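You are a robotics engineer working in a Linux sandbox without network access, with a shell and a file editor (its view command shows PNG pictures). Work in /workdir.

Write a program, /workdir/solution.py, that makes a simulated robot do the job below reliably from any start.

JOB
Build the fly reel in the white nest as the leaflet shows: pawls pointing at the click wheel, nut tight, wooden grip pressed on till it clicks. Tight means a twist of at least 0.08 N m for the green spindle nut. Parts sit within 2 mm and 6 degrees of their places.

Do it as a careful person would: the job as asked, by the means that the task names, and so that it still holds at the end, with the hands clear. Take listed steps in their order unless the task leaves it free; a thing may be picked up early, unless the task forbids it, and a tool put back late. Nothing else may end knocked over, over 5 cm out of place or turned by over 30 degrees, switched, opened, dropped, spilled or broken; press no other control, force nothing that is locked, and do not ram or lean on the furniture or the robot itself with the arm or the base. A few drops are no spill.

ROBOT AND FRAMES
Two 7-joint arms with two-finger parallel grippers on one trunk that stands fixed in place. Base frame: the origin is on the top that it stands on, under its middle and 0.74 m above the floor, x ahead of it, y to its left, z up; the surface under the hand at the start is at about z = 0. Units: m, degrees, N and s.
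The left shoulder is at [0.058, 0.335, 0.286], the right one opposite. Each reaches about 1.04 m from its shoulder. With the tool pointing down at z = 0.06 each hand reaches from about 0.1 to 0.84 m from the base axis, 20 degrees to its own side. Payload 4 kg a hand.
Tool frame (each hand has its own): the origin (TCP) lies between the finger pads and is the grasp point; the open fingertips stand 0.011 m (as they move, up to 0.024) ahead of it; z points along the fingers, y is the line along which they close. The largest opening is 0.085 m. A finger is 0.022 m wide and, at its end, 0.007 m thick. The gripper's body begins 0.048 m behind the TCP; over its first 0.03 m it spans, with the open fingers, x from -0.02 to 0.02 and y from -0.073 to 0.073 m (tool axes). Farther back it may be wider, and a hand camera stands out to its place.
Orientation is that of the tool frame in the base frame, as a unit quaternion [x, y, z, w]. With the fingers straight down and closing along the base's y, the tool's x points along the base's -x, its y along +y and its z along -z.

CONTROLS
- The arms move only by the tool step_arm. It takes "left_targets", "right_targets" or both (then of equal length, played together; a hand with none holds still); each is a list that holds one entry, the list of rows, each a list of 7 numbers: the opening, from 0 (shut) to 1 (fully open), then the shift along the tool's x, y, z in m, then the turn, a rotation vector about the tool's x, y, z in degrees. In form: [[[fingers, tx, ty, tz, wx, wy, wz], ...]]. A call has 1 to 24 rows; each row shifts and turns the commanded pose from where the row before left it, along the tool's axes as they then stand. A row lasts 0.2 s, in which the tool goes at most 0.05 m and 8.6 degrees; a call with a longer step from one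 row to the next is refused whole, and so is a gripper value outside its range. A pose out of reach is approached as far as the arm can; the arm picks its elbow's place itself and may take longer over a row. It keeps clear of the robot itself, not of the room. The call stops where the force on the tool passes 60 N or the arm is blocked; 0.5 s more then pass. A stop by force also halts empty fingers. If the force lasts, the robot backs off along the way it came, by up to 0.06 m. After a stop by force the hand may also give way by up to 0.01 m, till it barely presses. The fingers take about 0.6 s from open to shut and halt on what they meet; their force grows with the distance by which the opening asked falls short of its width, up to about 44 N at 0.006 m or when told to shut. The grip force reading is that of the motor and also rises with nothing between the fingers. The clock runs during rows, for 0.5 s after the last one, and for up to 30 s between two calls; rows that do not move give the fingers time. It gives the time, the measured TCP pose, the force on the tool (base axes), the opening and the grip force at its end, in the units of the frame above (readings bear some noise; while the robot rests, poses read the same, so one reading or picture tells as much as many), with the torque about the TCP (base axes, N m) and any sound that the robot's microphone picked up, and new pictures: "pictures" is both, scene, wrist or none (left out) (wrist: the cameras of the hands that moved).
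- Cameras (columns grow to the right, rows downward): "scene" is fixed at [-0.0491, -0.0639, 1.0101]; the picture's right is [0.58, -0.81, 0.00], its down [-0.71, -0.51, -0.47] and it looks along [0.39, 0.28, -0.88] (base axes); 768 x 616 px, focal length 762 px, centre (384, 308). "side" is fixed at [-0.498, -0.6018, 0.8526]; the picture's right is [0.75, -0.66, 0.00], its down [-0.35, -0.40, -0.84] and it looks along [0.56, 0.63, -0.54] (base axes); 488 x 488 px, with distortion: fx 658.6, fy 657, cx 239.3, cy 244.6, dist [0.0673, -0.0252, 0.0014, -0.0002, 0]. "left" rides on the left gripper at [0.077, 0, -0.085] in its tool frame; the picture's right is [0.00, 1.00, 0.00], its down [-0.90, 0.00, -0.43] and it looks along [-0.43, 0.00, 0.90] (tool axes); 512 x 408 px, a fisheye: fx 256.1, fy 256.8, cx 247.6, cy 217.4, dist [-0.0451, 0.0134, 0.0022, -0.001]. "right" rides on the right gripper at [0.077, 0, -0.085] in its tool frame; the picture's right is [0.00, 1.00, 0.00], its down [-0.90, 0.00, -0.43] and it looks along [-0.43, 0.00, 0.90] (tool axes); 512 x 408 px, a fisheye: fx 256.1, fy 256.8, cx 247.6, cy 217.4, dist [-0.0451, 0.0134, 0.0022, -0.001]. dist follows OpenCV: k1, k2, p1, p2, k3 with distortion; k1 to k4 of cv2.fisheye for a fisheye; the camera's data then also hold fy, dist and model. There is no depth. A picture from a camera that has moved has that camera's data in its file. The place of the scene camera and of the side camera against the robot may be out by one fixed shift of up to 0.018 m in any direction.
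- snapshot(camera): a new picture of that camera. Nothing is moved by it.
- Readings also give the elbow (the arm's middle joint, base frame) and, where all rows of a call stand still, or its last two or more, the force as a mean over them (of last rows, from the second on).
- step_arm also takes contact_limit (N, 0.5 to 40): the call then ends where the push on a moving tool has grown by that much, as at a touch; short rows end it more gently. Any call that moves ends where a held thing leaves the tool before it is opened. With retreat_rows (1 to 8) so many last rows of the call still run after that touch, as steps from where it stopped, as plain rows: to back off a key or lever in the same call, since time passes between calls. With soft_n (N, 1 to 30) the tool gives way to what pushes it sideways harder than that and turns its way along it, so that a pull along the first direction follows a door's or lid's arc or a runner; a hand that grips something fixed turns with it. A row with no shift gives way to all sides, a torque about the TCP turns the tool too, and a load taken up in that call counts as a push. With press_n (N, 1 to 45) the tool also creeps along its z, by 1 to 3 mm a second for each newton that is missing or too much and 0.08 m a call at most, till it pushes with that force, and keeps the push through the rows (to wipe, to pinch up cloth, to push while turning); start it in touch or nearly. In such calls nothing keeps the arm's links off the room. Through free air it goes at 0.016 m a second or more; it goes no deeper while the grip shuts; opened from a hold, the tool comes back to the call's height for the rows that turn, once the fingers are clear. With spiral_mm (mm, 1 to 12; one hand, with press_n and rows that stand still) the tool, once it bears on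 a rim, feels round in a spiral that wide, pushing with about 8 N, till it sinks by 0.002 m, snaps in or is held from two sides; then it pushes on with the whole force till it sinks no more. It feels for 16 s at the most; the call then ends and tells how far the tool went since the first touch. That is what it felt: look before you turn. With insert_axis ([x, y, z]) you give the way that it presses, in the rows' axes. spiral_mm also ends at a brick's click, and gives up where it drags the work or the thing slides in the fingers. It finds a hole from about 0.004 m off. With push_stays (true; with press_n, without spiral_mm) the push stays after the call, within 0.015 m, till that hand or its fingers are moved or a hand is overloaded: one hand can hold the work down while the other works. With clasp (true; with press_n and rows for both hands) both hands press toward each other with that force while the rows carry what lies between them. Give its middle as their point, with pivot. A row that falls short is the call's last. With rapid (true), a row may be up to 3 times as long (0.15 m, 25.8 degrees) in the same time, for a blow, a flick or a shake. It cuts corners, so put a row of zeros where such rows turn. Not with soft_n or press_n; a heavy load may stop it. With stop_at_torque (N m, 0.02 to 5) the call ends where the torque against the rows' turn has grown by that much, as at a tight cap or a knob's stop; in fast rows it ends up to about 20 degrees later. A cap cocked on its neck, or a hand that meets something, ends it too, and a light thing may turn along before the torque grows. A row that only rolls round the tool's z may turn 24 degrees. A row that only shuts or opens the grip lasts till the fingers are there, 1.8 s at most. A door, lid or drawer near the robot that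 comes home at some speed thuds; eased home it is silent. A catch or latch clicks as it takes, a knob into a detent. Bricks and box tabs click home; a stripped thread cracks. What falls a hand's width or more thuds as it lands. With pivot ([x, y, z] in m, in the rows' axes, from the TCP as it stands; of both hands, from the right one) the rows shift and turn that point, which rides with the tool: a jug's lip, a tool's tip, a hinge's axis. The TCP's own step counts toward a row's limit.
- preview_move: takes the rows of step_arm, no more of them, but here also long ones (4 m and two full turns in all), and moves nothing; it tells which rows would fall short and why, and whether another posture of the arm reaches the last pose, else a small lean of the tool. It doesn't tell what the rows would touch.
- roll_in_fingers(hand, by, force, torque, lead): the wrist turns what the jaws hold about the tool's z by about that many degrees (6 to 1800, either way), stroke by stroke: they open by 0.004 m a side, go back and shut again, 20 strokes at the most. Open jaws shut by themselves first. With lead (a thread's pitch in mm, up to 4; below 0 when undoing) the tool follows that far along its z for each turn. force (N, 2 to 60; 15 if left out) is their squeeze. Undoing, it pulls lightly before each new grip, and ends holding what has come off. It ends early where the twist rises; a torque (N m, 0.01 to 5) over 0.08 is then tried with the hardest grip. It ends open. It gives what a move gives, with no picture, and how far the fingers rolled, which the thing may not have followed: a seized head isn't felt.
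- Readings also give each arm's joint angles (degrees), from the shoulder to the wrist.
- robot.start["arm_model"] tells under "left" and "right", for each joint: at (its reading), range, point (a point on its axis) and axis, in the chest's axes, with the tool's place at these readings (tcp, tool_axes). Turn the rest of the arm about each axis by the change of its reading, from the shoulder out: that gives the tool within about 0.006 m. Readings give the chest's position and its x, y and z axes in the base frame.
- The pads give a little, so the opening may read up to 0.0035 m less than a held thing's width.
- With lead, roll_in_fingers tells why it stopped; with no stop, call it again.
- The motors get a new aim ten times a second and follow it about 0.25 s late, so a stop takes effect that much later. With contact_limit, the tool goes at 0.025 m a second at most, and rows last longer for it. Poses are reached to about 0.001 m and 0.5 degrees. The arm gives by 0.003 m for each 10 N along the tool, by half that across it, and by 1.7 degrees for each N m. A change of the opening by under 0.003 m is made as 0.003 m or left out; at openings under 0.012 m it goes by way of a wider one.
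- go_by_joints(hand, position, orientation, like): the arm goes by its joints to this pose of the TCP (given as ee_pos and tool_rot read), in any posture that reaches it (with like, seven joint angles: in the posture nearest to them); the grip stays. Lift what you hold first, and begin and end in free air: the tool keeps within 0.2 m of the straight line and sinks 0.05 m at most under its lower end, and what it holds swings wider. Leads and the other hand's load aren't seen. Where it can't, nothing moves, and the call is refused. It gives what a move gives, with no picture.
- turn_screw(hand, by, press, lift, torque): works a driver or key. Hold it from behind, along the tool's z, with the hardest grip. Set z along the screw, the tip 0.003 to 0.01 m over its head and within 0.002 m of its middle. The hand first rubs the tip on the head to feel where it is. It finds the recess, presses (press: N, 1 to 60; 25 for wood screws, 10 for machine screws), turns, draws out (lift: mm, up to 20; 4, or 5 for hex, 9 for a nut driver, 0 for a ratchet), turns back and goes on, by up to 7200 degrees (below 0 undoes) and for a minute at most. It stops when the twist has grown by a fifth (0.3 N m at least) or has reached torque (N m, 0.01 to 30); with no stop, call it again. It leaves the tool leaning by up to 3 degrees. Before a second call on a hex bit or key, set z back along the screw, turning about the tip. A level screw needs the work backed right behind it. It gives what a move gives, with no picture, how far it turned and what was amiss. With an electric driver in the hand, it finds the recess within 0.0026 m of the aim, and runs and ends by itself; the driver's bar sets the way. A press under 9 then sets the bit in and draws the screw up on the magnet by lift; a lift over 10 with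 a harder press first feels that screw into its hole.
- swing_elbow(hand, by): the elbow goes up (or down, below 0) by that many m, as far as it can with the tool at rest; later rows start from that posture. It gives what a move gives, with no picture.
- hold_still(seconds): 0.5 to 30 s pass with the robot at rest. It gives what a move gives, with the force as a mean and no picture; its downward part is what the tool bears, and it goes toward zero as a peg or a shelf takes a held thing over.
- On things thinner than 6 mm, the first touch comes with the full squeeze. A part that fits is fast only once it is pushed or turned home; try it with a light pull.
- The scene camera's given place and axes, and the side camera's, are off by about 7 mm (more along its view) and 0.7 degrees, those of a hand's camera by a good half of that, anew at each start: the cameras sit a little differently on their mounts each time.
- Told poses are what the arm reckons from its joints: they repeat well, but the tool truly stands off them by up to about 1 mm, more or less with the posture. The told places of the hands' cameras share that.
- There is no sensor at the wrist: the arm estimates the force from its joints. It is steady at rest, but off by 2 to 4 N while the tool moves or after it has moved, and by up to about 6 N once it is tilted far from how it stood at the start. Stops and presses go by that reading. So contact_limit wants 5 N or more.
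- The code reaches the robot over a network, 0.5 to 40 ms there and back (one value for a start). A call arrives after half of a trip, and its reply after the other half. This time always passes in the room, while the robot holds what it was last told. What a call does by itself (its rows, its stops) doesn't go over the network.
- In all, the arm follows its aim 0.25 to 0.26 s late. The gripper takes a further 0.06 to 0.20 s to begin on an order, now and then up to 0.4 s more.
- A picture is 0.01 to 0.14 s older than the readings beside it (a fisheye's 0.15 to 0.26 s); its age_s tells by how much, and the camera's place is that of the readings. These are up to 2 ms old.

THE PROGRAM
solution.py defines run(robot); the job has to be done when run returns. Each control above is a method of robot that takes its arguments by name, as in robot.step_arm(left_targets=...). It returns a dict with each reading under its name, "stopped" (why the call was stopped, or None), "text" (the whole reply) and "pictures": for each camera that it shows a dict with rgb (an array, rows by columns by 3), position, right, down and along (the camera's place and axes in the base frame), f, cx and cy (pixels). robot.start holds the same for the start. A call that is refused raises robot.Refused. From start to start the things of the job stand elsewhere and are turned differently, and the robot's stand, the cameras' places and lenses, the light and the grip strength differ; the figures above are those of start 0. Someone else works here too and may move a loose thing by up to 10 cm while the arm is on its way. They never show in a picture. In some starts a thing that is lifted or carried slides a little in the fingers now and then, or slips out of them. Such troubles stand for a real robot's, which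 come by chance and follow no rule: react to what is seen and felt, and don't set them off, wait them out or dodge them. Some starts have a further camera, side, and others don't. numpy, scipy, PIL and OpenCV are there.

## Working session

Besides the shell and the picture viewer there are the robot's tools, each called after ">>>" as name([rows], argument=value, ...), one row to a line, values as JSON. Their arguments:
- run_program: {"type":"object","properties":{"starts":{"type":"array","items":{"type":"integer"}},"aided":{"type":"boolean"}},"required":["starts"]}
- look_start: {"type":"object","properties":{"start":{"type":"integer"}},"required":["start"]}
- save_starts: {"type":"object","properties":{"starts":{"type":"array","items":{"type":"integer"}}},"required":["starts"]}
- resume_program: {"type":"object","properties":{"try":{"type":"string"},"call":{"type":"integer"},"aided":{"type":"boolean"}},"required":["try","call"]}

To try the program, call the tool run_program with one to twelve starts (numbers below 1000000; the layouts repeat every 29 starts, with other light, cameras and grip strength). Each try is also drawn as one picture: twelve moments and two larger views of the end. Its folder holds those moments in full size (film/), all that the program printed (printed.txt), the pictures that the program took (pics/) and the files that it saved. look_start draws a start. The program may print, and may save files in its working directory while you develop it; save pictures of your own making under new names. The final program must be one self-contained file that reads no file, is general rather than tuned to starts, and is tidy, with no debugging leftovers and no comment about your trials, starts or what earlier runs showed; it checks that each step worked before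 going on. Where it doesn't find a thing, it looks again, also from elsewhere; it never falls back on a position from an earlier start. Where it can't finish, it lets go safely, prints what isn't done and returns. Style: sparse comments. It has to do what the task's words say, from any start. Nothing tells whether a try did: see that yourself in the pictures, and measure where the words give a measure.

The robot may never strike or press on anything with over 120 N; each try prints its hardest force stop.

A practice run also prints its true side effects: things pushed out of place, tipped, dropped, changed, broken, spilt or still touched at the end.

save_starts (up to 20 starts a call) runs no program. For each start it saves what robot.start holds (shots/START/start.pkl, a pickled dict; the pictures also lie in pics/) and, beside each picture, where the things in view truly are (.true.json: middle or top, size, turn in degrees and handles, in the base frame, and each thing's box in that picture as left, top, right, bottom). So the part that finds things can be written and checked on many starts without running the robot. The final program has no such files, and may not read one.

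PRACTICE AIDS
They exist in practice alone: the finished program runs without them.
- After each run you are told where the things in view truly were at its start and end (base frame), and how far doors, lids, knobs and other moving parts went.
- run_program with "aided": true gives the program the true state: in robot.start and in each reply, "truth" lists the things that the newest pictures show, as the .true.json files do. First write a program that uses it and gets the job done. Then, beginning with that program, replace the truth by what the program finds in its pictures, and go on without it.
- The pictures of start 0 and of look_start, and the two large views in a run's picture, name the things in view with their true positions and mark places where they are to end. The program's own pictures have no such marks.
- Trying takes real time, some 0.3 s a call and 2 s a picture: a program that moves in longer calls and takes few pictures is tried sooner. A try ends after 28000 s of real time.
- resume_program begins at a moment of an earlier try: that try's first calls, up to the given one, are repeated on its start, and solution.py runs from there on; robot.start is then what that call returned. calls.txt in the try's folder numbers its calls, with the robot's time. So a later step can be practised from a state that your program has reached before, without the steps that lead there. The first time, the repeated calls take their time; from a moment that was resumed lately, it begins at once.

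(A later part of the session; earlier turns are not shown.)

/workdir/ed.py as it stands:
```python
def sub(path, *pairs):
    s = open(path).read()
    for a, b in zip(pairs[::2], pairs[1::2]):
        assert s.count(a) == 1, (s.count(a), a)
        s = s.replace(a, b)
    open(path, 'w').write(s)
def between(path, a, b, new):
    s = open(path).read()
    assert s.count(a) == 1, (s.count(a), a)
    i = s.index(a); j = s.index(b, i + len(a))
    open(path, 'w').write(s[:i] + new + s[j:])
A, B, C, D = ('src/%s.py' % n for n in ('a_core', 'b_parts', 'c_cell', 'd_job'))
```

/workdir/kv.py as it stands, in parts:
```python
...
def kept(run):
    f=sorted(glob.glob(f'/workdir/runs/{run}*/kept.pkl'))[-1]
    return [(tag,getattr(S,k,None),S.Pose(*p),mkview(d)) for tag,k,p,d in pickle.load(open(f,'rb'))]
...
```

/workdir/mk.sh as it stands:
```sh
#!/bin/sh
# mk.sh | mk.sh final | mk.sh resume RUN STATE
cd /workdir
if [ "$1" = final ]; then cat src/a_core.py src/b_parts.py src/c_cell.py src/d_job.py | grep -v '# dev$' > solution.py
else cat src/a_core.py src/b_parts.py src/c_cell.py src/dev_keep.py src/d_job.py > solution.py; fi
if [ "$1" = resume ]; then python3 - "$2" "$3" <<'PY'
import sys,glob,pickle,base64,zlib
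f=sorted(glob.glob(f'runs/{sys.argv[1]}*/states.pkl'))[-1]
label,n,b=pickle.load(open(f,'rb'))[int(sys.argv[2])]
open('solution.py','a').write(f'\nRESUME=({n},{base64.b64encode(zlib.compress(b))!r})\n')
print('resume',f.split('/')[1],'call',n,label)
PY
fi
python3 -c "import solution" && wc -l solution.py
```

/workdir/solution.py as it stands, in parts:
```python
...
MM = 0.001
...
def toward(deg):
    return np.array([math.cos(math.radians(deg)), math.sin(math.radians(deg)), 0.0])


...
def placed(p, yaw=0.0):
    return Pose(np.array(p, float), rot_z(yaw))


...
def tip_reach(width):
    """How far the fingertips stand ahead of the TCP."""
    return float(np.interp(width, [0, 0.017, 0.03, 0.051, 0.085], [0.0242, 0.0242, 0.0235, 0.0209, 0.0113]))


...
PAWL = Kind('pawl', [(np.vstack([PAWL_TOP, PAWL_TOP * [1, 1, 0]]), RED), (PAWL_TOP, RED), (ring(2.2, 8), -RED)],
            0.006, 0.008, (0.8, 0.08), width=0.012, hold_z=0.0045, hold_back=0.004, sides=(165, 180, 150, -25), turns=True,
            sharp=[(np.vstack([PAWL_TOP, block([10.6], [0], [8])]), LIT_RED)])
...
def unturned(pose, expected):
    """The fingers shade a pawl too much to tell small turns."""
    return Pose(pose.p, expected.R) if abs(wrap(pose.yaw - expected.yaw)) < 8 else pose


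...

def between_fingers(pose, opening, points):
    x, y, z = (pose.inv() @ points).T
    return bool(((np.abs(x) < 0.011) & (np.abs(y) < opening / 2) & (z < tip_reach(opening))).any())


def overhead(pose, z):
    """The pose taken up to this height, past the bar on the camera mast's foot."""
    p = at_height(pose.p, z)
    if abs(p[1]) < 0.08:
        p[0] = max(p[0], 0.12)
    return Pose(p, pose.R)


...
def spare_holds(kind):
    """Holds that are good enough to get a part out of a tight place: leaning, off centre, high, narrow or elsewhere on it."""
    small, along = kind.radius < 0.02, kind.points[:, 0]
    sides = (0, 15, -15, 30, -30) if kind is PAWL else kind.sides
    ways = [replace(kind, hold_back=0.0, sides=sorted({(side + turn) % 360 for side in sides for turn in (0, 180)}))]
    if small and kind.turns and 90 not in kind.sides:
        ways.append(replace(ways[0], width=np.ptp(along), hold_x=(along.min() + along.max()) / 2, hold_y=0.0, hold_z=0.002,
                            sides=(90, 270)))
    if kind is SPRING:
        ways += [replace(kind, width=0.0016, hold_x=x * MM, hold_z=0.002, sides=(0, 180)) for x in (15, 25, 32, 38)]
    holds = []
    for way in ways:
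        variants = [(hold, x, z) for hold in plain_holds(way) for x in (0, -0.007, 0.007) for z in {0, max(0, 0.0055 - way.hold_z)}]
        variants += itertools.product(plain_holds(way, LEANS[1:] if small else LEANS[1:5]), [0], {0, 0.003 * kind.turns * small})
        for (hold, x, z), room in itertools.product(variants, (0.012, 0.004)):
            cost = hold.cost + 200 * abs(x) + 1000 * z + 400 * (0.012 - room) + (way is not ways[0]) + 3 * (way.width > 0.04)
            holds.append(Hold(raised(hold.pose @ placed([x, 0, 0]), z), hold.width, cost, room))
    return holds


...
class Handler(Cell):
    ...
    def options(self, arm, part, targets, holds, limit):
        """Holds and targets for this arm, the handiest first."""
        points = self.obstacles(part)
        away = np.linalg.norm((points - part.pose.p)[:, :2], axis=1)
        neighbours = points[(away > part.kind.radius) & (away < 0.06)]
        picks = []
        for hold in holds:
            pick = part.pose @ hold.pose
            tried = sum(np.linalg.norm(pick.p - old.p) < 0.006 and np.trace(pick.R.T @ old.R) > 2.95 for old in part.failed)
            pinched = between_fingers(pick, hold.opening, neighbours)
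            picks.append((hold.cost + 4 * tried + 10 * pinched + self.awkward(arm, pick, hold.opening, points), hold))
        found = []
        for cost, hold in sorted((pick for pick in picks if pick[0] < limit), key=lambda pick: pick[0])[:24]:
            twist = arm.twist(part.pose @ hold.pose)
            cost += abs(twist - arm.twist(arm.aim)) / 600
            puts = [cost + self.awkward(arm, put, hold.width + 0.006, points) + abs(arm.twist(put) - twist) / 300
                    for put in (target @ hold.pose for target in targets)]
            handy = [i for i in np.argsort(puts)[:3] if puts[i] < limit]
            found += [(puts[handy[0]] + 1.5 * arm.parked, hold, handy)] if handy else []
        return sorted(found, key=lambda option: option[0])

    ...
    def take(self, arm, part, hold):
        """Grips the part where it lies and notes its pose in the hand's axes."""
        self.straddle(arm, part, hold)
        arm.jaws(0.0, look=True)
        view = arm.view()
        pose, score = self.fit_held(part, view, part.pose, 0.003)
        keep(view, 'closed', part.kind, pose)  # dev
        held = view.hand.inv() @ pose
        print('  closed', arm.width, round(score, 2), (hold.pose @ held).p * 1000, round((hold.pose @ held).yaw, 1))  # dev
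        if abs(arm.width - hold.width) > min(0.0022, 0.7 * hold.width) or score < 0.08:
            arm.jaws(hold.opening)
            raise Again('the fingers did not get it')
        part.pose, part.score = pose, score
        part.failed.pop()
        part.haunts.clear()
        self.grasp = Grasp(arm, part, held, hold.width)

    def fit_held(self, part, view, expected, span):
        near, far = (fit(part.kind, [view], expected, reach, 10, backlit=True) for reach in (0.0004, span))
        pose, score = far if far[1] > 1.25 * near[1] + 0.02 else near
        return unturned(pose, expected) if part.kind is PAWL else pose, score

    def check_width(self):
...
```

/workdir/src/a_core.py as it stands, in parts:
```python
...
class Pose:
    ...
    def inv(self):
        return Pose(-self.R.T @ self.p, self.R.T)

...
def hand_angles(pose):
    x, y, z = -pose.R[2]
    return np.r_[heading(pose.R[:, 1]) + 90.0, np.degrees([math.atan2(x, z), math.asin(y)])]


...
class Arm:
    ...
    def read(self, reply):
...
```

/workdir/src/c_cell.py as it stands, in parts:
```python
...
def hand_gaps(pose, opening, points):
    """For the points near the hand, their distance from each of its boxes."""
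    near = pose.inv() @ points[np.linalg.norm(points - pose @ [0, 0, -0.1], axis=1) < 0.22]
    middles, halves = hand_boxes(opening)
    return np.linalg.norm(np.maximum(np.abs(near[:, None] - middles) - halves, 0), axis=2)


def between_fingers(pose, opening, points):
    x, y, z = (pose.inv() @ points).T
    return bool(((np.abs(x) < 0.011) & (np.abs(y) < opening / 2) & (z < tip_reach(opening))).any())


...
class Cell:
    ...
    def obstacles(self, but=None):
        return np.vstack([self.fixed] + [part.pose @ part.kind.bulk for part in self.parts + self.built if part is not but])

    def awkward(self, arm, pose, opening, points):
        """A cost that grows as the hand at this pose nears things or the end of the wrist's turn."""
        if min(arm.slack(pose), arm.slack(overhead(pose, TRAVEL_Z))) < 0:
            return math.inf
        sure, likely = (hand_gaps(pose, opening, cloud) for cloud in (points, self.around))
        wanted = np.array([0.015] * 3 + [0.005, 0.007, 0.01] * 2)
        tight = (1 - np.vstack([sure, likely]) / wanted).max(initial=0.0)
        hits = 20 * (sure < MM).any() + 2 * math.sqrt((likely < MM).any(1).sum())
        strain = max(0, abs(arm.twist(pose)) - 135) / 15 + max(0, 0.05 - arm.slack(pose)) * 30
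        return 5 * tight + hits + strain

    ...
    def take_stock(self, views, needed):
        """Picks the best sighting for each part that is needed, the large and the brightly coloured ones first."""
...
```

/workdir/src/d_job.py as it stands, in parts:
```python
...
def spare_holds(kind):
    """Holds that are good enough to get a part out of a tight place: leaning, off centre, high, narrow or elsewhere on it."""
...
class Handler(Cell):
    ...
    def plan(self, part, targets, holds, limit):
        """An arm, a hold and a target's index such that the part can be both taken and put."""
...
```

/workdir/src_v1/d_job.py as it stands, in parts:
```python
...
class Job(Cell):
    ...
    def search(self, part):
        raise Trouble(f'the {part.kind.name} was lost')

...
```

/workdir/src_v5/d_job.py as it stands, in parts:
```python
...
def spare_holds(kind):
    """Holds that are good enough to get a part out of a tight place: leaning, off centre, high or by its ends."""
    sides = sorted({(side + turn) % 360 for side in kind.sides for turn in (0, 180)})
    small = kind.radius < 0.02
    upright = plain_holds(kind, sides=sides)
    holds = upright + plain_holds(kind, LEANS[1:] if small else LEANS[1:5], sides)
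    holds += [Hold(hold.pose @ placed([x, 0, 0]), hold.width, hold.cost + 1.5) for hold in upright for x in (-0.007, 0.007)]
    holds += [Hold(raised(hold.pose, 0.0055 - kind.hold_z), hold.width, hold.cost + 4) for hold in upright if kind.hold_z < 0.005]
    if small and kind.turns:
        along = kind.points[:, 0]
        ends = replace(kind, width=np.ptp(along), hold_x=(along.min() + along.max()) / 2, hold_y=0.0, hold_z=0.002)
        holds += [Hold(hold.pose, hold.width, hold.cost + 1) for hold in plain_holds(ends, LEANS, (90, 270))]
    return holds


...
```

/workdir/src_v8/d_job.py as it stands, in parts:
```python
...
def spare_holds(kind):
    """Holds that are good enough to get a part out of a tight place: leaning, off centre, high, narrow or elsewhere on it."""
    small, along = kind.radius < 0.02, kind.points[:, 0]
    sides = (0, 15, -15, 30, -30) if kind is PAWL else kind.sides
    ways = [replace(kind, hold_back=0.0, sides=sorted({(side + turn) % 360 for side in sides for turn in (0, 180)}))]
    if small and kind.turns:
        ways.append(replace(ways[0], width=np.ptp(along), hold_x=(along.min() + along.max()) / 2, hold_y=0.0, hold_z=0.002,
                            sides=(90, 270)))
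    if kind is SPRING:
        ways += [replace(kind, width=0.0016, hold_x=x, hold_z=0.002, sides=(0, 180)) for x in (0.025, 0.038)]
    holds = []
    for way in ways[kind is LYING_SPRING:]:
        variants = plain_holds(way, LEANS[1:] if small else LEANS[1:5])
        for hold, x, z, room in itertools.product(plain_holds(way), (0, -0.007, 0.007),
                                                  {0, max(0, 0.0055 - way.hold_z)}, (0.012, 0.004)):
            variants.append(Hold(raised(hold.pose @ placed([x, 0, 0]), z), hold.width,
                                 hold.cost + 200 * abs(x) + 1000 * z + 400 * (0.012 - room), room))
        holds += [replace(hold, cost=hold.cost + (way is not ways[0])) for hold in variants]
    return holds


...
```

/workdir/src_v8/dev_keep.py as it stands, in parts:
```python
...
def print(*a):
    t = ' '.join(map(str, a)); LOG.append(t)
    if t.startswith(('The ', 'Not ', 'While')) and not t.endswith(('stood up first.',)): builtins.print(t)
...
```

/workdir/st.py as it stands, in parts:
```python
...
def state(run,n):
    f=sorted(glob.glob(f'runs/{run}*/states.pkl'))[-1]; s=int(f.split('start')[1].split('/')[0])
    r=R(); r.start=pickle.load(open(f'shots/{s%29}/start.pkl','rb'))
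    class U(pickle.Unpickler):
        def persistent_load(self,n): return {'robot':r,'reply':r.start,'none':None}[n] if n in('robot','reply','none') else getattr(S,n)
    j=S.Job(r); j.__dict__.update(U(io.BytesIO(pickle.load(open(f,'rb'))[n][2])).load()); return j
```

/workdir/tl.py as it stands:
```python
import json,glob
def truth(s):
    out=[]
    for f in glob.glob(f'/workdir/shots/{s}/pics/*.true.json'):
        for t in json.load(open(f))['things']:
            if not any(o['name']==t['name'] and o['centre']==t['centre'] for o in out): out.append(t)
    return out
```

>>> resume_program(try="076_start108", call=124, aided=true)

```text
start 108: the program ran to its end; ended at 591 s after 183 calls; force stops 0; side effects: none; picture: runs/078_start108/film.png
truly, at the start (base frame, m): fly reel frame middle [0.394, 0.43, 0.031], turned 151.0 degrees; bronze click wheel middle [0.167, -0.003, 0.004], turned 32.0 degrees; red pawl middle [0.341, 0.082, 0.004], turned -21.0 degrees; pawl spring middle [0.452, 0.157, 0.004], turned -171.0 degrees; small spool bearing middle [0.17, 0.422, 0.004], turned -125.0 degrees; red pawl middle [0.095, -0.007, 0.004], turned 22.0 degrees; pawl spring middle [0.222, 0.067, 0.004], turned 172.0 degrees; small spool bearing middle [0.285, 0.358, 0.004], turned -8.0 degrees; brass bearing spacer middle [0.265, -0.004, 0.007], turned -121.0 degrees; fly reel spool middle [0.401, -0.024, 0.02], turned 110.0 degrees; green spindle nut middle [0.201, 0.128, 0.007], turned 4.0 degrees; wooden grip middle [0.244, 0.159, 0.007], turned 17.0 degrees; knurled rotor nut middle [0.365, -0.157, 0.007], turned -91.0 degrees; rusty bearing middle [0.295, -0.156, 0.006], turned -91.0 degrees; fly reel leaflet middle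 [0.602, 0.186, 0.133], turned -91.0 degrees; winged drag nut middle [0.415, -0.207, 0.01], turned -91.0 degrees
truly, at the end (base frame, m): fly reel frame middle [0.272, 0.036, 0.038], turned -87.0 degrees; bronze click wheel middle [0.263, 0.032, 0.018], turned 78.0 degrees; red pawl middle [0.324, 0.067, 0.004], turned 90.0 degrees; pawl spring middle [0.435, 0.043, 0.003], turned -12.0 degrees; small spool bearing middle [0.17, 0.422, 0.004], turned -125.0 degrees; red pawl middle [0.262, 0.052, 0.013], turned 88.0 degrees; pawl spring middle [0.371, -0.031, 0.031], turned 60.0 degrees; small spool bearing middle [0.285, 0.358, 0.004], turned -8.0 degrees; brass bearing spacer middle [0.265, -0.007, 0.007], turned -120.0 degrees; fly reel spool middle [0.401, -0.029, 0.02], turned 110.0 degrees; green spindle nut middle [0.201, 0.128, 0.007], turned 4.0 degrees; wooden grip middle [0.244, 0.159, 0.007], turned 17.0 degrees; gear brush middle [0.105, 0.882, 0.045], turned -91.0 degrees; pink swab carton middle [0.104, 0.748, 0.031], turned -91.0 degrees; yellow grease jar middle [0.104, 0.823, 0.021], turned -91.0 degrees; green cleaner flask middle [0.105, 0.938, 0.04], turned -91.0 degrees
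The miss pawl (0, 0) 5.8 0.17 0.25 [ 0.05 -0.23  0.  ] 180
The miss pawl (-1.2, 0) 6.8 0.19 0.25 [-0.23 -0.03  0.  ] 179
The miss pawl (1.2, 0) 0.5 0.19 0.25 [-0.63 -0.17 -0.  ] 179
The miss pawl (-2, 0) 7.5 0.22 0.25 [-0.22 -0.08 -0.  ] 180
The miss pawl (2, 0) -0.2 0.18 0.25 [-0.42  0.17  0.  ] 180
The miss pawl (-3.3, 0) 7.4 0.23 0.25 [-0.07  0.13  0.  ] 179
The miss pawl (0, 0) 6.5 0.2 0.28 [-0.37  0.08  0.  ] 180
The miss pawl (-1.2, 0) 8.1 0.2 0.28 [-0.34  0.58  0.  ] 180
The miss pawl (1.2, 0) -0.4 0.19 0.28 [-0.56  0.26 -0.  ] 180
The miss pawl (-2, 0) 7.8 0.19 0.28 [-0.29  0.24  0.  ] 180
The miss pawl (2, 0) 0.8 0.18 0.28 [-0.55 -0.32  0.  ] 180
The miss pawl (3.3, 0) 1.6 0.2 0.28 [-0.43 -0.    0.  ] 179
The miss spring (0, 0) -0.6 0.54 0.42 [ 0.03 -0.03  0.  ] 0
The miss spring (-1.2, 0) -0.5 0.56 0.42 [ 0.05 -0.13  0.  ] 0
The miss spring (1.2, 0) -0.7 0.55 0.42 [ 0.02 -0.11  0.  ] 0
The miss spring (-2, 0) -1.2 0.55 0.42 [ 0.12 -0.11 -0.  ] 0
The miss spring (2, 0) -0.2 0.58 0.42 [ 0.08 -0.11  0.  ] 0
The miss spring (-3.5, 0) -0.6 0.55 0.42 [ 0.02 -0.12  0.  ] 0
The miss spring (0, 0) -0.8 0.58 0.33 [-0.08  0.1   0.  ] 180
The miss spring (-1.2, 0) -0.7 0.56 0.33 [-0.02  0.16  0.  ] 180
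The miss spring (1.2, 0) -0.1 0.57 0.33 [-0.06  0.05  0.  ] 180
The miss spring (-2, 0) -0.5 0.56 0.33 [-0.02  0.05  0.  ] 180
The miss spring (2, 0) -0.5 0.58 0.33 [0.03 0.06 0.  ] 180
The miss spring (3.5, 0) -0.5 0.56 0.33 [0.   0.05 0.  ] 180
The fly reel is built.
The verdict: 11 seen; frame z 0.038 tilt 10 odd: [('bronze click wheel', np.float64(4.6), 0, 10), ('red pawl', np.float64(62.8), 3.0, 180), ('pawl spring', np.float64(170.7), 75.0, 90), ('small spool bearing', np.float64(398.1), 0, 0), ('red pawl', np.float64(4.9), 5.0, 170), ('pawl spring', np.float64(116.1), 33.0, 180), ('small spool bearing', np.float64(323.7), 0, 0), ('brass bearing spacer', np.float64(50.4), 0, 0), ('fly reel spool', np.float64(152.9), 163.0, 0), ('green spindle nut', np.float64(126.5), 0, 0), ('wooden grip', np.float64(171.9), 0, 86)]
```

```bash
cd /workdir && cat > sp.py <<'EOF'
import glob,re,sys,collections
import numpy as np
cnt=collections.defaultdict(lambda:[0,0]); rows=[]
for f in sorted(sum((glob.glob(f'runs/{r}*/log.txt') for r in sys.argv[1:]),[])):
    cur=None
    L=open(f).read().split('\n')
    for i,l in enumerate(L):
        if l.startswith('plan'): cur=l.split(' [')[0].rsplit(' ',1)[0][5:]; plan=l
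        if l.startswith('  lowered') and L[i-1].startswith('  base'):
            cnt[cur][0]+=1
            if L[i+1].startswith('   spiral'): cnt[cur][1]+=1; print(f.split('/')[1],plan[:60],L[i+1][:150])
print(dict(cnt))
EOF
python3 sp.py 05 06 | cut -c1-260
```

```text
051_start74 plan spring left [225.  -0.] [202.  -0.] [ 0.   0.  26.7] 11    spiral {'stopped': 'stopped in row 3 (left hand): it sank and bears again, or is held from two sides; the commanded pose is now the measured one', 
051_start75 plan pawl left [-88.  -0.] [263.  -0.] [-4.   0.  28.7] 12 4    spiral {'stopped': 'stopped in row 3 (left hand): it sank and bears again, or is held from two sides; the commanded pose is now the measured one', 
051_start76 plan pawl right [-15.  -0.] [64. -0.] [-3.46  2.   28.7 ] 12    spiral {'stopped': 'stopped in row 3 (right hand): it sank and bears again, or is held from two sides; the commanded pose is now the measured one',
051_start76 plan spacer right [15. -0.] [-10.  -0.] [ 0.   0.  27.2] 14     spiral {'stopped': 'stopped in row 3 (right hand): it sank and bears again, or is held from two sides; the commanded pose is now the measured one',
051_start79 plan spring left [255.  -0.] [196.  -0.] [ 0.   0.  28.7] 11    spiral {'stopped': 'stopped in row 3 (left hand): it sank and bears again, or is held from two sides; the commanded pose is now the measured one', 
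051_start80 plan pawl left [-88.  -0.] [266.  -0.] [-4.   0.  28.7] 12 3    spiral {'stopped': 'stopped in row 3 (left hand): it sank and bears again, or is held from two sides; the commanded pose is now the measured one', 
052_start65 plan pawl left [191.  -0.] [254.  -0.] [-3.86  1.04 28.7 ] 1    spiral {'stopped': 'stopped in row 3 (left hand): it sank and bears again, or is held from two sides; the commanded pose is now the measured one', 
052_start70 plan spring left [231.  -0.] [196.  -0.] [ 0.   0.  26.7] 11    spiral {'stopped': 'stopped in row 3 (left hand): it sank and bears again, or is held from two sides; the commanded pose is now the measured one', 
052_start76 plan pawl right [-16.  -0.] [69. -0.] [-3.63  1.69 28.7 ] 12    spiral {'stopped': 'stopped in row 3 (right hand): it sank and bears again, or is held from two sides; the commanded pose is now the measured one',
052_start76 plan pawl right [-10.  -0.] [64. -0.] [-3.46  2.   28.7 ] 12    spiral {'stopped': 'stopped in row 3 (right hand): it sank and bears again, or is held from two sides; the commanded pose is now the measured one',
055_start76 plan pawl right [-12.  -0.] [63. -0.] [-3.46  2.   28.7 ] 12    spiral {'stopped': 'stopped in row 3 (right hand): it sank and bears again, or is held from two sides; the commanded pose is now the measured one',
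055_start83 plan pawl right [217.  -6.] [90. -6.] [-1.45  0.   28.99] 12    spiral {'stopped': 'stopped in row 3 (right hand): it sank and bears again, or is held from two sides; the commanded pose is now the measured one',
055_start94 plan pawl left [189.  -0.] [255.  -0.] [-3.86  1.04 28.7 ] 1    spiral {'stopped': 'stopped in row 3 (left hand): it sank and bears again, or is held from two sides; the commanded pose is now the measured one', 
057_start89 plan grip right [-45.  -0.] [-65.  -0.] [ 0.   0.  36.2] 15     spiral {'the right tool went since the first touch': [-0.0016, -0.0022, -0.001]} [ 0.2 -2.6  7.1]
057_start91 plan pawl left [-0. -0.] [263.  -0.] [-4.   0.  28.7] 12 3.4    spiral {'stopped': 'stopped in row 3 (left hand): it sank and bears again, or is held from two sides; the commanded pose is now the measured one', 
057_start93 plan pawl right [129.  -0.] [71. -0.] [-3.86  1.04 28.7 ] 12    spiral {'stopped': 'stopped in row 3 (right hand): it sank and bears again, or is held from two sides; the commanded pose is now the measured one',
057_start93 plan pawl left [-15.  -0.] [266.  -0.] [-4.   0.  28.7] 12 4    spiral {'stopped': 'stopped in row 3 (left hand): it sank and bears again, or is held from two sides; the commanded pose is now the measured one', 
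057_start93 plan spring right [147.  -0.] [11. -0.] [ 0.   0.  28.7] 11     spiral {'the right tool went since the first touch': [0.0019, -0.0016, -0.0002]} [ 2.1 -1.3  8.9]
057_start95 plan grip left [240.  -0.] [250.  -0.] [ 0.   0.  36.2] 15 0    spiral {'stopped': 'stopped in row 3 (left hand): it sank and bears again, or is held from two sides; the commanded pose is now the measured one', 
057_start97 plan pawl left [196.  -0.] [87. -0.] [-4.   0.  28.7] 12 3.8    spiral {'stopped': 'stopped in row 3 (left hand): it sank and bears again, or is held from two sides; the commanded pose is now the measured one', 
063_start103 plan pawl left [223.  -0.] [-84.  -0.] [-4.   0.  28.7] 12 3    spiral {'stopped': 'stopped in row 3 (left hand): it sank and bears again, or is held from two sides; the commanded pose is now the measured one', 
063_start103 plan spring left [225.  -0.] [202.  -0.] [ 0.   0.  28.7] 11    spiral {'stopped': 'stopped in row 3 (left hand): it sank and bears again, or is held from two sides; the commanded pose is now the measured one', 
063_start105 plan pawl right [-11.  -0.] [64. -0.] [-3.46  2.   28.7 ] 12    spiral {'stopped': 'stopped in row 3 (right hand): it sank and bears again, or is held from two sides; the commanded pose is now the measured one',
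063_start106 plan pawl left [-12.  -0.] [80. -0.] [-3.86  1.04 28.7 ] 12     spiral {'stopped': 'stopped in row 3 (left hand): it sank and bears again, or is held from two sides; the commanded pose is now the measured one', 
065_start109 plan grip right [-45.  -0.] [-66.  -0.] [ 0.   0.  36.2] 15     spiral {'stopped': 'stopped in row 3 (right hand): it sank and bears again, or is held from two sides; the commanded pose is now the measured one',
{'click wheel': [51, 0], 'pawl': [100, 16], 'spring': [96, 5], 'bearing': [93, 0], 'spacer': [47, 1], 'grip': [44, 3]}
```

```bash
cd /workdir && cat > sp.py <<'EOF'
import glob,re,sys,collections,math
import numpy as np
np.set_printoptions(precision=1,suppress=True)
nums=lambda s:[float(x) for x in re.findall(r'-?\d+\.?\d*(?:e-?\d+)?',s)]
F=collections.defaultdict(list)
for f in sorted(sum((glob.glob(f'runs/{r}*/log.txt') for r in sys.argv[1:]),[])):
    cur=None
    L=open(f).read().split('\n')
    for i,l in enumerate(L):
        if l.startswith('plan'): cur=l.split(' [')[0].rsplit(' ',1)[0][5:]; plan=l; az=nums(l.split('[')[2])[0]; side=l.split(' [')[0].split()[-1]
        if l.startswith('  lowered') and L[i-1].startswith('  base'):
            c,s=math.cos(math.radians(az)),math.sin(math.radians(az)); R=np.array([[c,s],[-s,c]])
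            lag=R@nums(l.split('[')[1])[:2]; force=R@nums(l.split('[')[2])[:2]
            if L[i+1].startswith('   spiral'):
                m=re.search(r"first touch': \[(.*?)\]",L[i+1])
                if m and cur in('pawl','spring'): print(f.split('/')[1],cur,side,az,'lag',lag,'went',R@nums(m.group(1))[:2]*1000,L[i-2][17:45],L[i-1][6:])
            else: F[cur].append(np.r_[lag,force])
for k,v in F.items(): print(k,len(v),np.mean(v,0).round(2).tolist(),np.std(v,0).round(2).tolist())
EOF
python3 sp.py 05 06 | cut -c1-200
```

```text
051_start74 spring left 202.0 lag [-1.4  0.6] went [-0.2  1.2] 0.45 [ 0.37 -0.03 -0.  ] 0.3  [ 0.26 -0.06] 0.0 0.34
051_start75 pawl left 263.0 lag [ 0.4 -0.3] went [0.4 1.8] .28 [ 0.35 -0.18 -0.  ] -0.0  [0.13 1.05] -0.39 0.25
051_start76 pawl right 64.0 lag [ 0.2 -0.2] went [-2.2 -1.2] .29 [ 0.21 -0.14 -0.  ] 0.0  [ 0.17 -1.55] 0.91 0.26
051_start79 spring left 196.0 lag [-0.7  0.6] went [ 1.1 -2.2] 0.52 [ 0.17  0.07 -0.  ] 3.7  [ 0.06 -0.6 ] 0.0 0.39
051_start80 pawl left 266.0 lag [-0.6  0.4] went [-1.6  0.4] .22 [ 0.43  0.11 -0.  ] -0.0  [0.  0.3] 0.0 0.22
052_start65 pawl left 254.0 lag [0.  0.5] went [1.7 0.5] 0.23 [ 0.19 -0.16 -0.  ] -0.  [0.6  1.04] 0.58 0.24
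052_start70 spring left 196.0 lag [-0.7  1. ] went [ 2.1 -2.1] 0.53 [0.32 0.08 0.  ] -0.1  [0.55 0.84] -0.11 0.41
052_start76 pawl right 69.0 lag [0.6 0.3] went [-1.  -0.6] .38 [-0.37 -0.    0.  ] -0.0  [-0.17 -0.32] 0.0 0.41
052_start76 pawl right 64.0 lag [0.3 0.8] went [-1.7 -1.1] .31 [0.19 0.25 0.  ] -0.0  [-0.3  -2.18] 0.23 0.26
055_start76 pawl right 63.0 lag [0.1 0.1] went [-0.5 -0.5] .31 [ 0.02 -0.12  0.  ] -0.0  [-0.57 -0.77] 0.0 0.27
055_start83 pawl right 90.0 lag [-0.1 -0. ] went [-2.8  0.2] 0.24 [-0.04 -0.12  0.  ] 0.0  [-0.   -0.92] 0.09 0.24
055_start94 pawl left 255.0 lag [-0.4 -0.3] went [-1.7  0.4] .27 [ 0.06 -0.22  0.  ] -0.0  [-0.86 -0.97] 0.28 0.28
057_start91 pawl left 263.0 lag [0.3 0.6] went [-2.6 -0.7] .24 [-0.02 -0.12  0.  ] 0.0  [0.43 0.64] 0.28 0.22
057_start93 pawl right 71.0 lag [ 0.4 -0.7] went [-3.  -0.3] 0.27 [0.34 0.32 0.  ] 0.0  [ 0.41 -1.05] 0.14 0.28
057_start93 pawl left 266.0 lag [-0.2  0.5] went [-0.4 -0.7] 0.27 [ 0.18  0.28 -0.  ] -0.  [-0.07  0.49] 0.14 0.25
057_start93 spring right 11.0 lag [-1.2  0.6] went [ 1.6 -1.9] 0.56 [-0.24  1.03  0.  ] -1.  [0.36 0.65] 0.0 0.4
057_start97 pawl left 87.0 lag [0.4 1.1] went [ 0.4 -0.9] 0.24 [0.34 0.2  0.  ] 0.0  [0.08 0.  ] 0.0 0.22
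063_start103 pawl left -84.0 lag [-0.3  0.4] went [-2.4  0.4] .27 [ 0.17 -0.02 -0.  ] -0.0  [0.5  0.28] -0.28 0.25
063_start103 spring left 202.0 lag [-1.   0.3] went [ 2.3 -1.3] 0.46 [ 0.31 -0.09 -0.  ] 0.5  [ 0.17 -0.32] -0.12 0.33
063_start105 pawl right 64.0 lag [ 0.3 -0.6] went [ 0.2 -0.4] 0.35 [ 0.03 -0.08  0.  ] 0.0  [-0.51 -0.94] 0.0 0.34
063_start106 pawl left 80.0 lag [-0.7 -1. ] went [1.9 0. ] 0.26 [ 0.11 -0.05 -0.  ] -0.  [-0.32 -0.85] 0.25 0.28
click wheel 51 [0.02, -0.06, -0.31, -0.01] [0.38, 0.31, 1.12, 0.99]
pawl 84 [-0.04, -0.04, 0.01, -0.09] [0.32, 0.33, 1.14, 1.14]
spring 91 [0.02, -0.04, 0.02, -0.15] [0.35, 0.41, 1.13, 1.28]
bearing 93 [0.0, 0.0, -0.01, -0.0] [0.33, 0.27, 1.07, 1.18]
spacer 46 [-0.09, -0.01, -0.26, -0.22] [0.41, 0.37, 1.24, 1.42]
grip 41 [0.2, -0.09, 0.03, -0.25] [0.46, 0.49, 1.47, 1.2]
```

```bash
cd /workdir && python3 - <<'EOF'
from ed import *
sub(D, """    small, along = kind.radius < 0.02, kind.points[:, 0]
""", """    small = kind.radius < 0.02
""", """    if small and kind.turns and 90 not in kind.sides:
        ways.append(replace(ways[0], width=np.ptp(along), hold_x=(along.min() + along.max()) / 2, hold_y=0.0, hold_z=0.002,
                            sides=(90, 270)))
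""", """    if small and kind.turns:
        usual = 90 * (90 in kind.sides)
        along = kind.points @ toward(usual)
        x, y, _ = toward(usual) * (along.min() + along.max()) / 2
        ways.append(replace(ways[0], width=np.ptp(along), hold_x=x, hold_y=y, hold_z=0.002, sides=(90 - usual, 270 - usual)))
""", "min(0.0022, 0.7 * hold.width)", "min(0.0026, 0.7 * hold.width)",
"""        return unturned(pose, expected) if part.kind is PAWL else pose, score
""", """        # In the fingers' shade a pawl seems to lie a little towards its tip.
        return unturned(pose, expected) @ placed([-0.45 * MM, 0, 0]) if part.kind is PAWL else pose, score
""")
EOF
./mk.sh resume 076_start108 2 && echo 'ORDER[6:]=[]' >> solution.py
```

```text
resume 076_start108 call 167 pawl
1797 solution.py
```

>>> resume_program(try="076_start108", call=167, aided=true)

```text
start 108: the program ran to its end; ended at 501 s after 40 calls; force stops 0; side effects: none; picture: runs/079_start108/film.png
truly, at the start (base frame, m): fly reel frame middle [0.394, 0.43, 0.031], turned 151.0 degrees; bronze click wheel middle [0.167, -0.003, 0.004], turned 32.0 degrees; red pawl middle [0.341, 0.082, 0.004], turned -21.0 degrees; pawl spring middle [0.452, 0.157, 0.004], turned -171.0 degrees; small spool bearing middle [0.17, 0.422, 0.004], turned -125.0 degrees; red pawl middle [0.095, -0.007, 0.004], turned 22.0 degrees; pawl spring middle [0.222, 0.067, 0.004], turned 172.0 degrees; small spool bearing middle [0.285, 0.358, 0.004], turned -8.0 degrees; brass bearing spacer middle [0.265, -0.004, 0.007], turned -121.0 degrees; fly reel spool middle [0.401, -0.024, 0.02], turned 110.0 degrees; green spindle nut middle [0.201, 0.128, 0.007], turned 4.0 degrees; wooden grip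 middle [0.244, 0.159, 0.007], turned 17.0 degrees; knurled rotor nut middle [0.365, -0.157, 0.007], turned -91.0 degrees; rusty bearing middle [0.295, -0.156, 0.006], turned -91.0 degrees; fly reel leaflet middle [0.602, 0.186, 0.133], turned -91.0 degrees; winged drag nut middle [0.415, -0.207, 0.01], turned -91.0 degrees
truly, at the end (base frame, m): fly reel frame middle [0.337, 0.188, 0.037], turned -89.0 degrees; bronze click wheel middle [0.329, 0.187, 0.016], turned 78.0 degrees; red pawl middle [0.329, 0.209, 0.014], turned 92.0 degrees; pawl spring middle [0.41, 0.412, 0.004], turned -92.0 degrees; small spool bearing middle [0.17, 0.422, 0.004], turned -125.0 degrees; red pawl middle [0.326, 0.156, 0.017], turned 0.0 degrees; pawl spring middle [0.353, 0.463, 0.004], turned 124.0 degrees; small spool bearing middle [0.285, 0.358, 0.004], turned -8.0 degrees; brass bearing spacer middle [0.265, -0.004, 0.007], turned -121.0 degrees; fly reel spool middle [0.401, -0.024, 0.02], turned 110.0 degrees; green spindle nut middle [0.201, 0.128, 0.007], turned 4.0 degrees; wooden grip middle [0.244, 0.159, 0.007], turned 17.0 degrees; orange wax stick middle [0.175, 0.902, 0.028], turned -91.0 degrees; gear brush middle [0.105, 0.882, 0.045], turned -91.0 degrees; pink swab carton middle [0.104, 0.748, 0.031], turned -91.0 degrees; yellow grease jar middle [0.104, 0.823, 0.021], turned -91.0 degrees
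The pawl once more: it seemed to lie out of reach.
Not done: the pawl lies out of reach. Still to fit: pawl, spring, spring
The verdict: 11 seen; frame z 0.037 tilt 0 odd: [('red pawl', np.float64(0.4), 1.0, 180), ('pawl spring', np.float64(208.1), 3.0, 0), ('small spool bearing', np.float64(283.7), 0, 0), ('red pawl', np.float64(11.6), 89.0, 90), ('pawl spring', np.float64(244.9), 33.0, 180), ('small spool bearing', np.float64(176.8), 0, 0), ('brass bearing spacer', np.float64(204.0), 0, 0), ('fly reel spool', np.float64(224.7), 161.0, 0), ('green spindle nut', np.float64(153.1), 0, 0), ('wooden grip', np.float64(101.9), 0, 86)]
```

```bash
cd /workdir && cat st.py dv.py | head -60; grep -v -E 'push' runs/079_start108/log.txt | cut -c1-200 | head
```

```text
from kv import *
import io
exec(compile(open('src/d_job.py').read(),'d','exec'),S.__dict__)
class R: pass
def state(run,n):
    f=sorted(glob.glob(f'runs/{run}*/states.pkl'))[-1]; s=int(f.split('start')[1].split('/')[0])
    r=R(); r.start=pickle.load(open(f'shots/{s%29}/start.pkl','rb'))
    class U(pickle.Unpickler):
        def persistent_load(self,n): return {'robot':r,'reply':r.start,'none':None}[n] if n in('robot','reply','none') else getattr(S,n)
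    j=S.Job(r); j.__dict__.update(U(io.BytesIO(pickle.load(open(f,'rb'))[n][2])).load()); return j
import sys, pickle, glob, os
sys.path.insert(0,'/workdir')
import numpy as np, cv2
np.set_printoptions(precision=4, suppress=True, linewidth=200)
from tl import truth
import types
S=types.ModuleType('S'); sys.modules['S']=S
for f in sorted(glob.glob('/workdir/src/[a-c]_*.py')):
    exec(compile(open(f).read(),f,'exec'),S.__dict__)
def mkview(d):
    v=S.View.__new__(S.View); v.__dict__.update(d)
    v.rgb=d['rgb'].astype(np.float32)*np.float32(d['gains'])
    for k in ('told','pose','hand'): setattr(v,k,S.Pose(*d[k]))
    return v
def survey(s):
    f=sorted(glob.glob(f'/workdir/runs/*_start{s}/survey.pkl'))[-1]
    d=pickle.load(open(f,'rb'))
    return [mkview(v) for v in d['views']], S.placed(*d['nest'])
def save(name,rgb):
    cv2.imwrite('/workdir/v/'+name+'.png',np.clip(rgb,0,255).astype(np.uint8)[...,::-1])
def tile(ims,k):
    ims=list(ims); ims+=[ims[0]*0]*(-len(ims)%k)
    return np.vstack([np.hstack(ims[i:i+k]) for i in range(0,len(ims),k)])
FIX13={'left':np.r_[np.array([0.445,-0.842,1.51])/1000,np.radians([-0.109,-0.068,-0.227])],'right':np.r_[np.array([-1.479,-1.243,7.713])/1000,np.radians([0.184,0.579,-0.343])]}
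def oldviews(run,tag):
    log=pickle.load(open(f'/workdir/runs/{run}/log.pkl','rb'))
    out=[]
    for side in ('left','right'):
        n=[e for e in log if e['side']==side and e['tag']=='nest']
        if not n: continue
        v=S.View(n[0]['pic'],FIX13[side],np.ones(3)); nest=S.find_nest(v)
        g=np.array([200,200,190.])/np.median(v.sample(nest@S.plan_grid(S.UP*0.005,0.04,0.004)),axis=(0,1))
        for e in log:
            if e['tag']==tag and e['side']==side:
                v=S.View(e['pic'],FIX13[side],g); v.hand=S.Pose(e.get('cp'),e.get('cR')); out.append(v)
    return out
def draw(kind,v,pose,size=80,zoom=3,label=''):
    o=S.Outline(kind.pieces,v,pose); c=(o.uv.min(0)+o.uv.max(0))/2
    im=cv2.resize(cv2.getRectSubPix(v.rgb,(size,size),tuple(map(float,c))),None,fx=zoom,fy=zoom,interpolation=cv2.INTER_CUBIC)
    sup=o.support(np.zeros((1,4)))[0]
    for p,s in zip((o.uv-c+size/2)*zoom-0.5,sup):
        cv2.circle(im,tuple(np.round(p).astype(int).tolist()),0,(0,255,0) if s>0.3 else (255,255,0) if s>0 else (255,0,255),-1)
    im=np.clip(im,0,255).astype(np.uint8)
    cv2.putText(im,label,(2,12),0,0.42,(255,255,255),1)
    return im
KN={'fly reel frame':S.FRAME,'bronze click wheel':S.WHEEL,'red pawl':S.PAWL,'pawl spring':S.SPRING,'small spool bearing':S.BEARING,'brass bearing spacer':S.SPACER,'fly reel spool':S.SPOOL,'green spindle nut':S.NUT,'wooden grip':S.LYING_GRIP}
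def tpose(t):
    c=S.at_height(t['centre'],0); y=t['yaw']; n=t['name']
    if n=='pawl spring': return S.placed(c-0.0183*S.toward(y+90),y+90)
    if n=='red pawl': return S.placed(c+0.002*S.toward(y),y+180)
== state 0 pawl call 167
stock 3 / 3 [('pawl', 325, 156, 10, 0.85), ('spri', 338, 453, 0, 0.57), ('spri', 392, 414, 0, 0.51)]
The pawl once more: it seemed to lie out of reach.
== state 1 pawl call 187
   unwound [-58.1, 27.2, 21.2, 64.0, -9.5, 90.2, -38.0]
stock 3 / 3 [('pawl', 325, 156, 10, 0.82), ('spri', 338, 453, 0, 0.6), ('spri', 392, 414, 0, 0.54)]
Not done: the pawl lies out of reach. Still to fit: pawl, spring, spring
The verdict: 11 seen; frame z 0.037 tilt 0 odd: [('red pawl', np.float64(0.4), 1.0, 180), ('pawl spring', np.float64(208.1), 3.0, 0), ('small spool bearing', np.float64(283.7), 0, 0), ('red pawl', np.
```

```bash
cd /workdir && cat > t.py <<'EOF'
from st import *
j=state('079',1); views=[v for t,k,p,v in kept('079') if t=='survey'][:6]
j.mirages=[]; j.take_stock(views,[S.PAWL,S.SPRING,S.SPRING]); part=j.parts[0]
print([n for n,k in S.__dict__.items() if k is part.kind],(j.built[0].pose.inv()@part.pose).p,(j.built[0].pose.inv()@part.pose).yaw)
pts=j.obstacles(part); arm=j.arms[0]
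away=np.linalg.norm((pts-part.pose.p)[:,:2],axis=1); nb=pts[(away>part.kind.radius)&(away<0.06)]
rows=[]
for h in S.spare_holds(part.kind):
    pk=part.pose@h.pose; g=S.hand_gaps(pk,h.opening,pts)
    rows.append((h.cost+10*S.between_fingers(pk,h.opening,nb)+j.awkward(arm,pk,h.opening,pts),h.cost,S.between_fingers(pk,h.opening,nb),round(h.width*1000),h.room,S.hand_angles(h.pose).round(),h.pose.p.round(4)*1000,(g.min(0)*1000).round(1)))
for r in sorted(rows,key=lambda r:r[0])[:12]: print(*r)
EOF
python3 t.py | cut -c1-200
```

```text
stock 3 / 3 [('pawl', 325, 156, 10, 0.85), ('spri', 338, 453, 0, 0.56), ('spri', 392, 414, 0, 0.52)]
['LYING_PAWL'] [-0.0044 -0.0308  0.004 ] -92.82904721779965
28.2 3.2 False 8 0.004 [90. -0. -0.] [ 0.   0.  26.2] [18.2 45.2 47.4  3.8  9.1 33.2  0.   3.   0. ]
29.1 4.1000000000000005 False 8 0.004 [270.  -0.  -0.] [ 0.   0.  26.2] [18.2 45.2 50.7  0.   3.   0.   3.8  9.1 33.2]
29.2 4.2 False 8 0.004 [ 90. -15.  -0.] [-0.  -1.9 27.5] [21.2 48.2 47.1  4.1  8.4 29.7  0.   3.   0. ]
29.2 4.2 False 8 0.004 [90. 15. -0.] [ 0.   1.9 27.5] [19.7 46.7 46.   2.4  8.4 30.6  0.   3.   0. ]
29.6 4.6000000000000005 False 8 0.004 [90. -0. -0.] [ 0.   7.  26.2] [18.2 45.2 51.5  3.1  9.  33.5  0.   3.   0. ]
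30.1 5.1 False 8 0.004 [270. -15.  -0.] [ 0.   1.9 27.5] [19.7 46.7 47.9  0.   3.   0.   2.4  8.4 30.6]
30.1 5.1 False 8 0.004 [270.  15.  -0.] [-0.  -1.9 27.5] [21.2 48.2 59.   0.   3.   0.   4.1  8.4 29.7]
30.2 5.2 False 8 0.004 [ 90. -30.  -0.] [-0.  -4.1 27.8] [26.1 53.1 49.4  4.9  6.2 25.3  0.   3.   0. ]
30.2 5.2 False 8 0.004 [90. 30. -0.] [ 0.   4.1 27.8] [23.2 37.6 31.4  4.2  6.2 25.4  0.   3.   0. ]
30.5 5.5 False 8 0.004 [270.  -0.  -0.] [ 0.   7.  26.2] [18.2 45.2 46.8  0.   3.   0.   3.1  9.  33.5]
31.1 6.1 False 8 0.004 [270. -30.  -0.] [ 0.   4.1 27.8] [23.2 37.6 48.1  0.   3.   0.   4.2  6.2 25.4]
31.1 6.1 False 8 0.004 [270.  30.  -0.] [-0.  -4.1 27.8] [26.1 53.1 66.8  0.   3.   0.   4.9  6.2 25.3]
```

```bash
cd /workdir && python3 - <<'EOF'
from ed import *
sub(C, '''"""For the points near the hand, their distance from each of its boxes."""''', '''"""For the points near the hand, their distance from each of its boxes; below 0 inside."""''',
"""    return np.linalg.norm(np.maximum(np.abs(near[:, None] - middles) - halves, 0), axis=2)
""", """    beyond = np.abs(near[:, None] - middles) - halves
    return np.linalg.norm(np.maximum(beyond, 0), axis=2) + np.minimum(beyond.max(2), 0)
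""", """        hits = 20 * (sure < MM).any() + 2 * math.sqrt((likely < MM).any(1).sum())
""", """        hits = 6 * (sure < MM).any() + 20 * (sure < -2.5 * MM).any() + 2 * math.sqrt((likely < MM).any(1).sum())
""", "np.vstack([sure, likely]) / wanted", "np.vstack([sure, np.maximum(likely, 0)]) / wanted")
EOF
python3 t.py | cut -c1-200
```

```text
stock 3 / 3 [('pawl', 325, 156, 10, 0.85), ('spri', 338, 453, 0, 0.56), ('spri', 392, 414, 0, 0.52)]
['LYING_PAWL'] [-0.0044 -0.0308  0.004 ] -92.82904721779965
18.201524993943345 6.5 False 14 0.004 [180.  -0.  -0.] [ 7.   1.2 26.2] [24.2 45.2 40.2 -0.6  8.6 17.6 -0.7  7.  19.4]
18.22123265956928 6.0 False 8 0.012 [90. 45. -0.] [ 0.   7.3 29.2] [19.  26.9 21.9  1.4  6.6 20.5  1.2 -1.   0.7]
18.499538016883104 5.6000000000000005 False 14 0.004 [ 0. -0. -0.] [ 7.   1.2 26.2] [24.2 45.2 77.2 -0.7  7.  19.4 -0.6  8.6 17.6]
19.121232659569277 6.9 False 8 0.012 [270. -45.  -0.] [ 0.   7.3 29.2] [19.  26.9 53.6  1.2 -1.   0.7  1.4  6.6 20.5]
19.19061129910368 6.2 False 8 0.004 [90. 45. -0.] [ 0.   7.3 26.2] [16.7 24.8 19.8  4.5  3.6 17.3 -1.5  1.4  2.8]
20.090611299103678 7.1 False 8 0.004 [270. -45.  -0.] [ 0.   7.3 26.2] [16.7 24.8 51.2 -1.5  1.4  2.8  4.5  3.6 17.3]
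20.165686916316147 6.8 False 14 0.012 [180.  -0.  -0.] [ 7.   1.2 29.7] [26.9 48.7 43.7 -1.5 12.5 19.6 -2.4 10.9 21.9]
20.187046048119726 7.9 False 14 0.012 [180. -45.  -0.] [ 7.3  1.2 29.2] [49.3 79.9 76.7 -0.9  6.9 23.9 -1.3  6.8 26. ]
20.26568691631615 6.9 False 14 0.012 [180. -30.  -0.] [ 4.1  1.2 30.8] [46.9 69.7 64.7 -1.3  9.6 22.2 -2.4  9.6 28.3]
20.34025265611859 9.2 False 8 0.004 [90. 45. -0.] [ 0.   7.3 29.2] [19.  26.9 21.9  5.   6.5 20.3  0.6  3.   0.7]
20.46369993925599 5.8999999999999995 False 14 0.012 [ 0. -0. -0.] [ 7.   1.2 29.7] [26.9 48.7 79.1 -2.4 10.9 21.9 -1.5 12.5 19.6]
20.48400455245163 7.0 False 14 0.012 [ 0. 45. -0.] [ 7.3  1.2 29.2] [49.3 79.9 75.1 -1.3  6.8 26.  -0.9  6.9 23.9]
```

```bash
cd /workdir && python3 - <<'EOF'
from ed import *
between(C, "def between_fingers", "\n\ndef overhead", '''def pinches(pose, opening, width, points):
    """Whether the fingers would meet one of the points while they close to the width."""
    x, y, z = (pose.inv() @ points).T
    return bool(((np.abs(x) < 0.011) & (np.abs(y) > width / 2) & (np.abs(y) < opening / 2) & (z < tip_reach(opening))).any())
''')
sub(D, "between_fingers(pick, hold.opening, neighbours)", "pinches(pick, hold.opening, hold.width, neighbours)")
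sub('t.py', "10*S.between_fingers(pk,h.opening,nb)", "10*S.pinches(pk,h.opening,h.width,nb)", "S.between_fingers(pk,h.opening,nb)", "S.pinches(pk,h.opening,h.width,nb)")
EOF
python3 t.py | cut -c1-200 | head -7; ./mk.sh resume 076_start108 2 && echo 'ORDER[6:]=[]' >> solution.py
```

```text
stock 3 / 3 [('pawl', 325, 156, 10, 0.85), ('spri', 338, 453, 0, 0.56), ('spri', 392, 414, 0, 0.52)]
['LYING_PAWL'] [-0.0044 -0.0308  0.004 ] -92.82904721779965
15.614285346501092 5.1000000000000005 False 14 0.004 [180.  -0.  -0.] [ 0.   1.2 26.2] [20.3 45.2 40.2  1.6  8.6 11.6  0.5  7.  14. ]
15.934151625892628 4.2 False 14 0.004 [ 0. -0. -0.] [ 0.   1.2 26.2] [20.3 45.2 71.4  0.5  7.  14.   1.6  8.6 11.6]
16.61428534650115 6.1 False 14 0.004 [180. -15.  -0.] [ 1.9  1.2 27.5] [33.3 55.5 50.5  1.6  8.3 18.7  0.5  7.7 20.4]
16.61428534650115 6.1 False 14 0.004 [180.  15.  -0.] [-1.9  1.2 27.5] [12.7 39.5 35.2  1.6  8.3  5.5  0.5  8.4  8.9]
16.928194330971667 5.2 False 14 0.004 [ 0. 15. -0.] [ 1.9  1.2 27.5] [33.3 55.5 82.   0.5  7.7 20.4  1.6  8.3 18.7]
resume 076_start108 call 167 pawl
1799 solution.py
```

>>> resume_program(try="076_start108", call=167, aided=true)

```text
start 108: the program ran to its end; ended at 685 s after 128 calls; force stops 0; side effects: none; picture: runs/080_start108/film.png
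truly, at the start (base frame, m): fly reel frame middle [0.394, 0.43, 0.031], turned 151.0 degrees; bronze click wheel middle [0.167, -0.003, 0.004], turned 32.0 degrees; red pawl middle [0.341, 0.082, 0.004], turned -21.0 degrees; pawl spring middle [0.452, 0.157, 0.004], turned -171.0 degrees; small spool bearing middle [0.17, 0.422, 0.004], turned -125.0 degrees; red pawl middle [0.095, -0.007, 0.004], turned 22.0 degrees; pawl spring middle [0.222, 0.067, 0.004], turned 172.0 degrees; small spool bearing middle [0.285, 0.358, 0.004], turned -8.0 degrees; brass bearing spacer middle [0.265, -0.004, 0.007], turned -121.0 degrees; fly reel spool middle [0.401, -0.024, 0.02], turned 110.0 degrees; green spindle nut middle [0.201, 0.128, 0.007], turned 4.0 degrees; wooden grip middle [0.244, 0.159, 0.007], turned 17.0 degrees; knurled rotor nut middle [0.365, -0.157, 0.007], turned -91.0 degrees; rusty bearing middle [0.295, -0.156, 0.006], turned -91.0 degrees; fly reel leaflet middle [0.602, 0.186, 0.133], turned -91.0 degrees; winged drag nut middle [0.415, -0.207, 0.01], turned -91.0 degrees
truly, at the end (base frame, m): fly reel frame middle [0.337, 0.187, 0.037], turned -89.0 degrees; bronze click wheel middle [0.329, 0.187, 0.016], turned 78.0 degrees; red pawl middle [0.329, 0.208, 0.014], turned 91.0 degrees; pawl spring middle [0.326, 0.156, 0.014], turned -89.0 degrees; small spool bearing middle [0.17, 0.422, 0.004], turned -125.0 degrees; red pawl middle [0.329, 0.166, 0.014], turned -88.0 degrees; pawl spring middle [0.332, 0.218, 0.014], turned -89.0 degrees; small spool bearing middle [0.285, 0.358, 0.004], turned -8.0 degrees; brass bearing spacer middle [0.265, -0.004, 0.007], turned -121.0 degrees; fly reel spool middle [0.401, -0.024, 0.02], turned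 110.0 degrees; green spindle nut middle [0.201, 0.128, 0.007], turned 4.0 degrees; wooden grip middle [0.244, 0.159, 0.007], turned 17.0 degrees; pink swab carton middle [0.104, 0.748, 0.031], turned -91.0 degrees; white oiler middle [0.103, 0.68, 0.04], turned -91.0 degrees; care kit case middle [0.288, 0.704, 0.012], turned -91.0 degrees; bearing tube middle [0.103, 0.626, 0.029], turned -91.0 degrees
The pawl once more: the fingers met something.
The pawl once more: it lay elsewhere.
The pawl once more: it had to be moved first.
The pawl once more: it had to be tipped over first.
The fly reel is built.
The verdict: 11 seen; frame z 0.037 tilt 0 odd: [('red pawl', np.float64(0.4), 0.0, 180), ('small spool bearing', np.float64(284.5), 0, 0), ('red pawl', np.float64(0.5), 1.0, 180), ('pawl spring', np.float64(0.5), 0.0, 180), ('small spool bearing', np.float64(177.7), 0, 0), ('brass bearing spacer', np.float64(203.1), 0, 0), ('fly reel spool', np.float64(223.8), 161.0, 0), ('green spindle nut', np.float64(152.7), 0, 0), ('wooden grip', np.float64(102.0), 0, 86)]
```

```bash
cd /workdir && cp -r src src_v9 && ./mk.sh
```

```text
1797 solution.py
```

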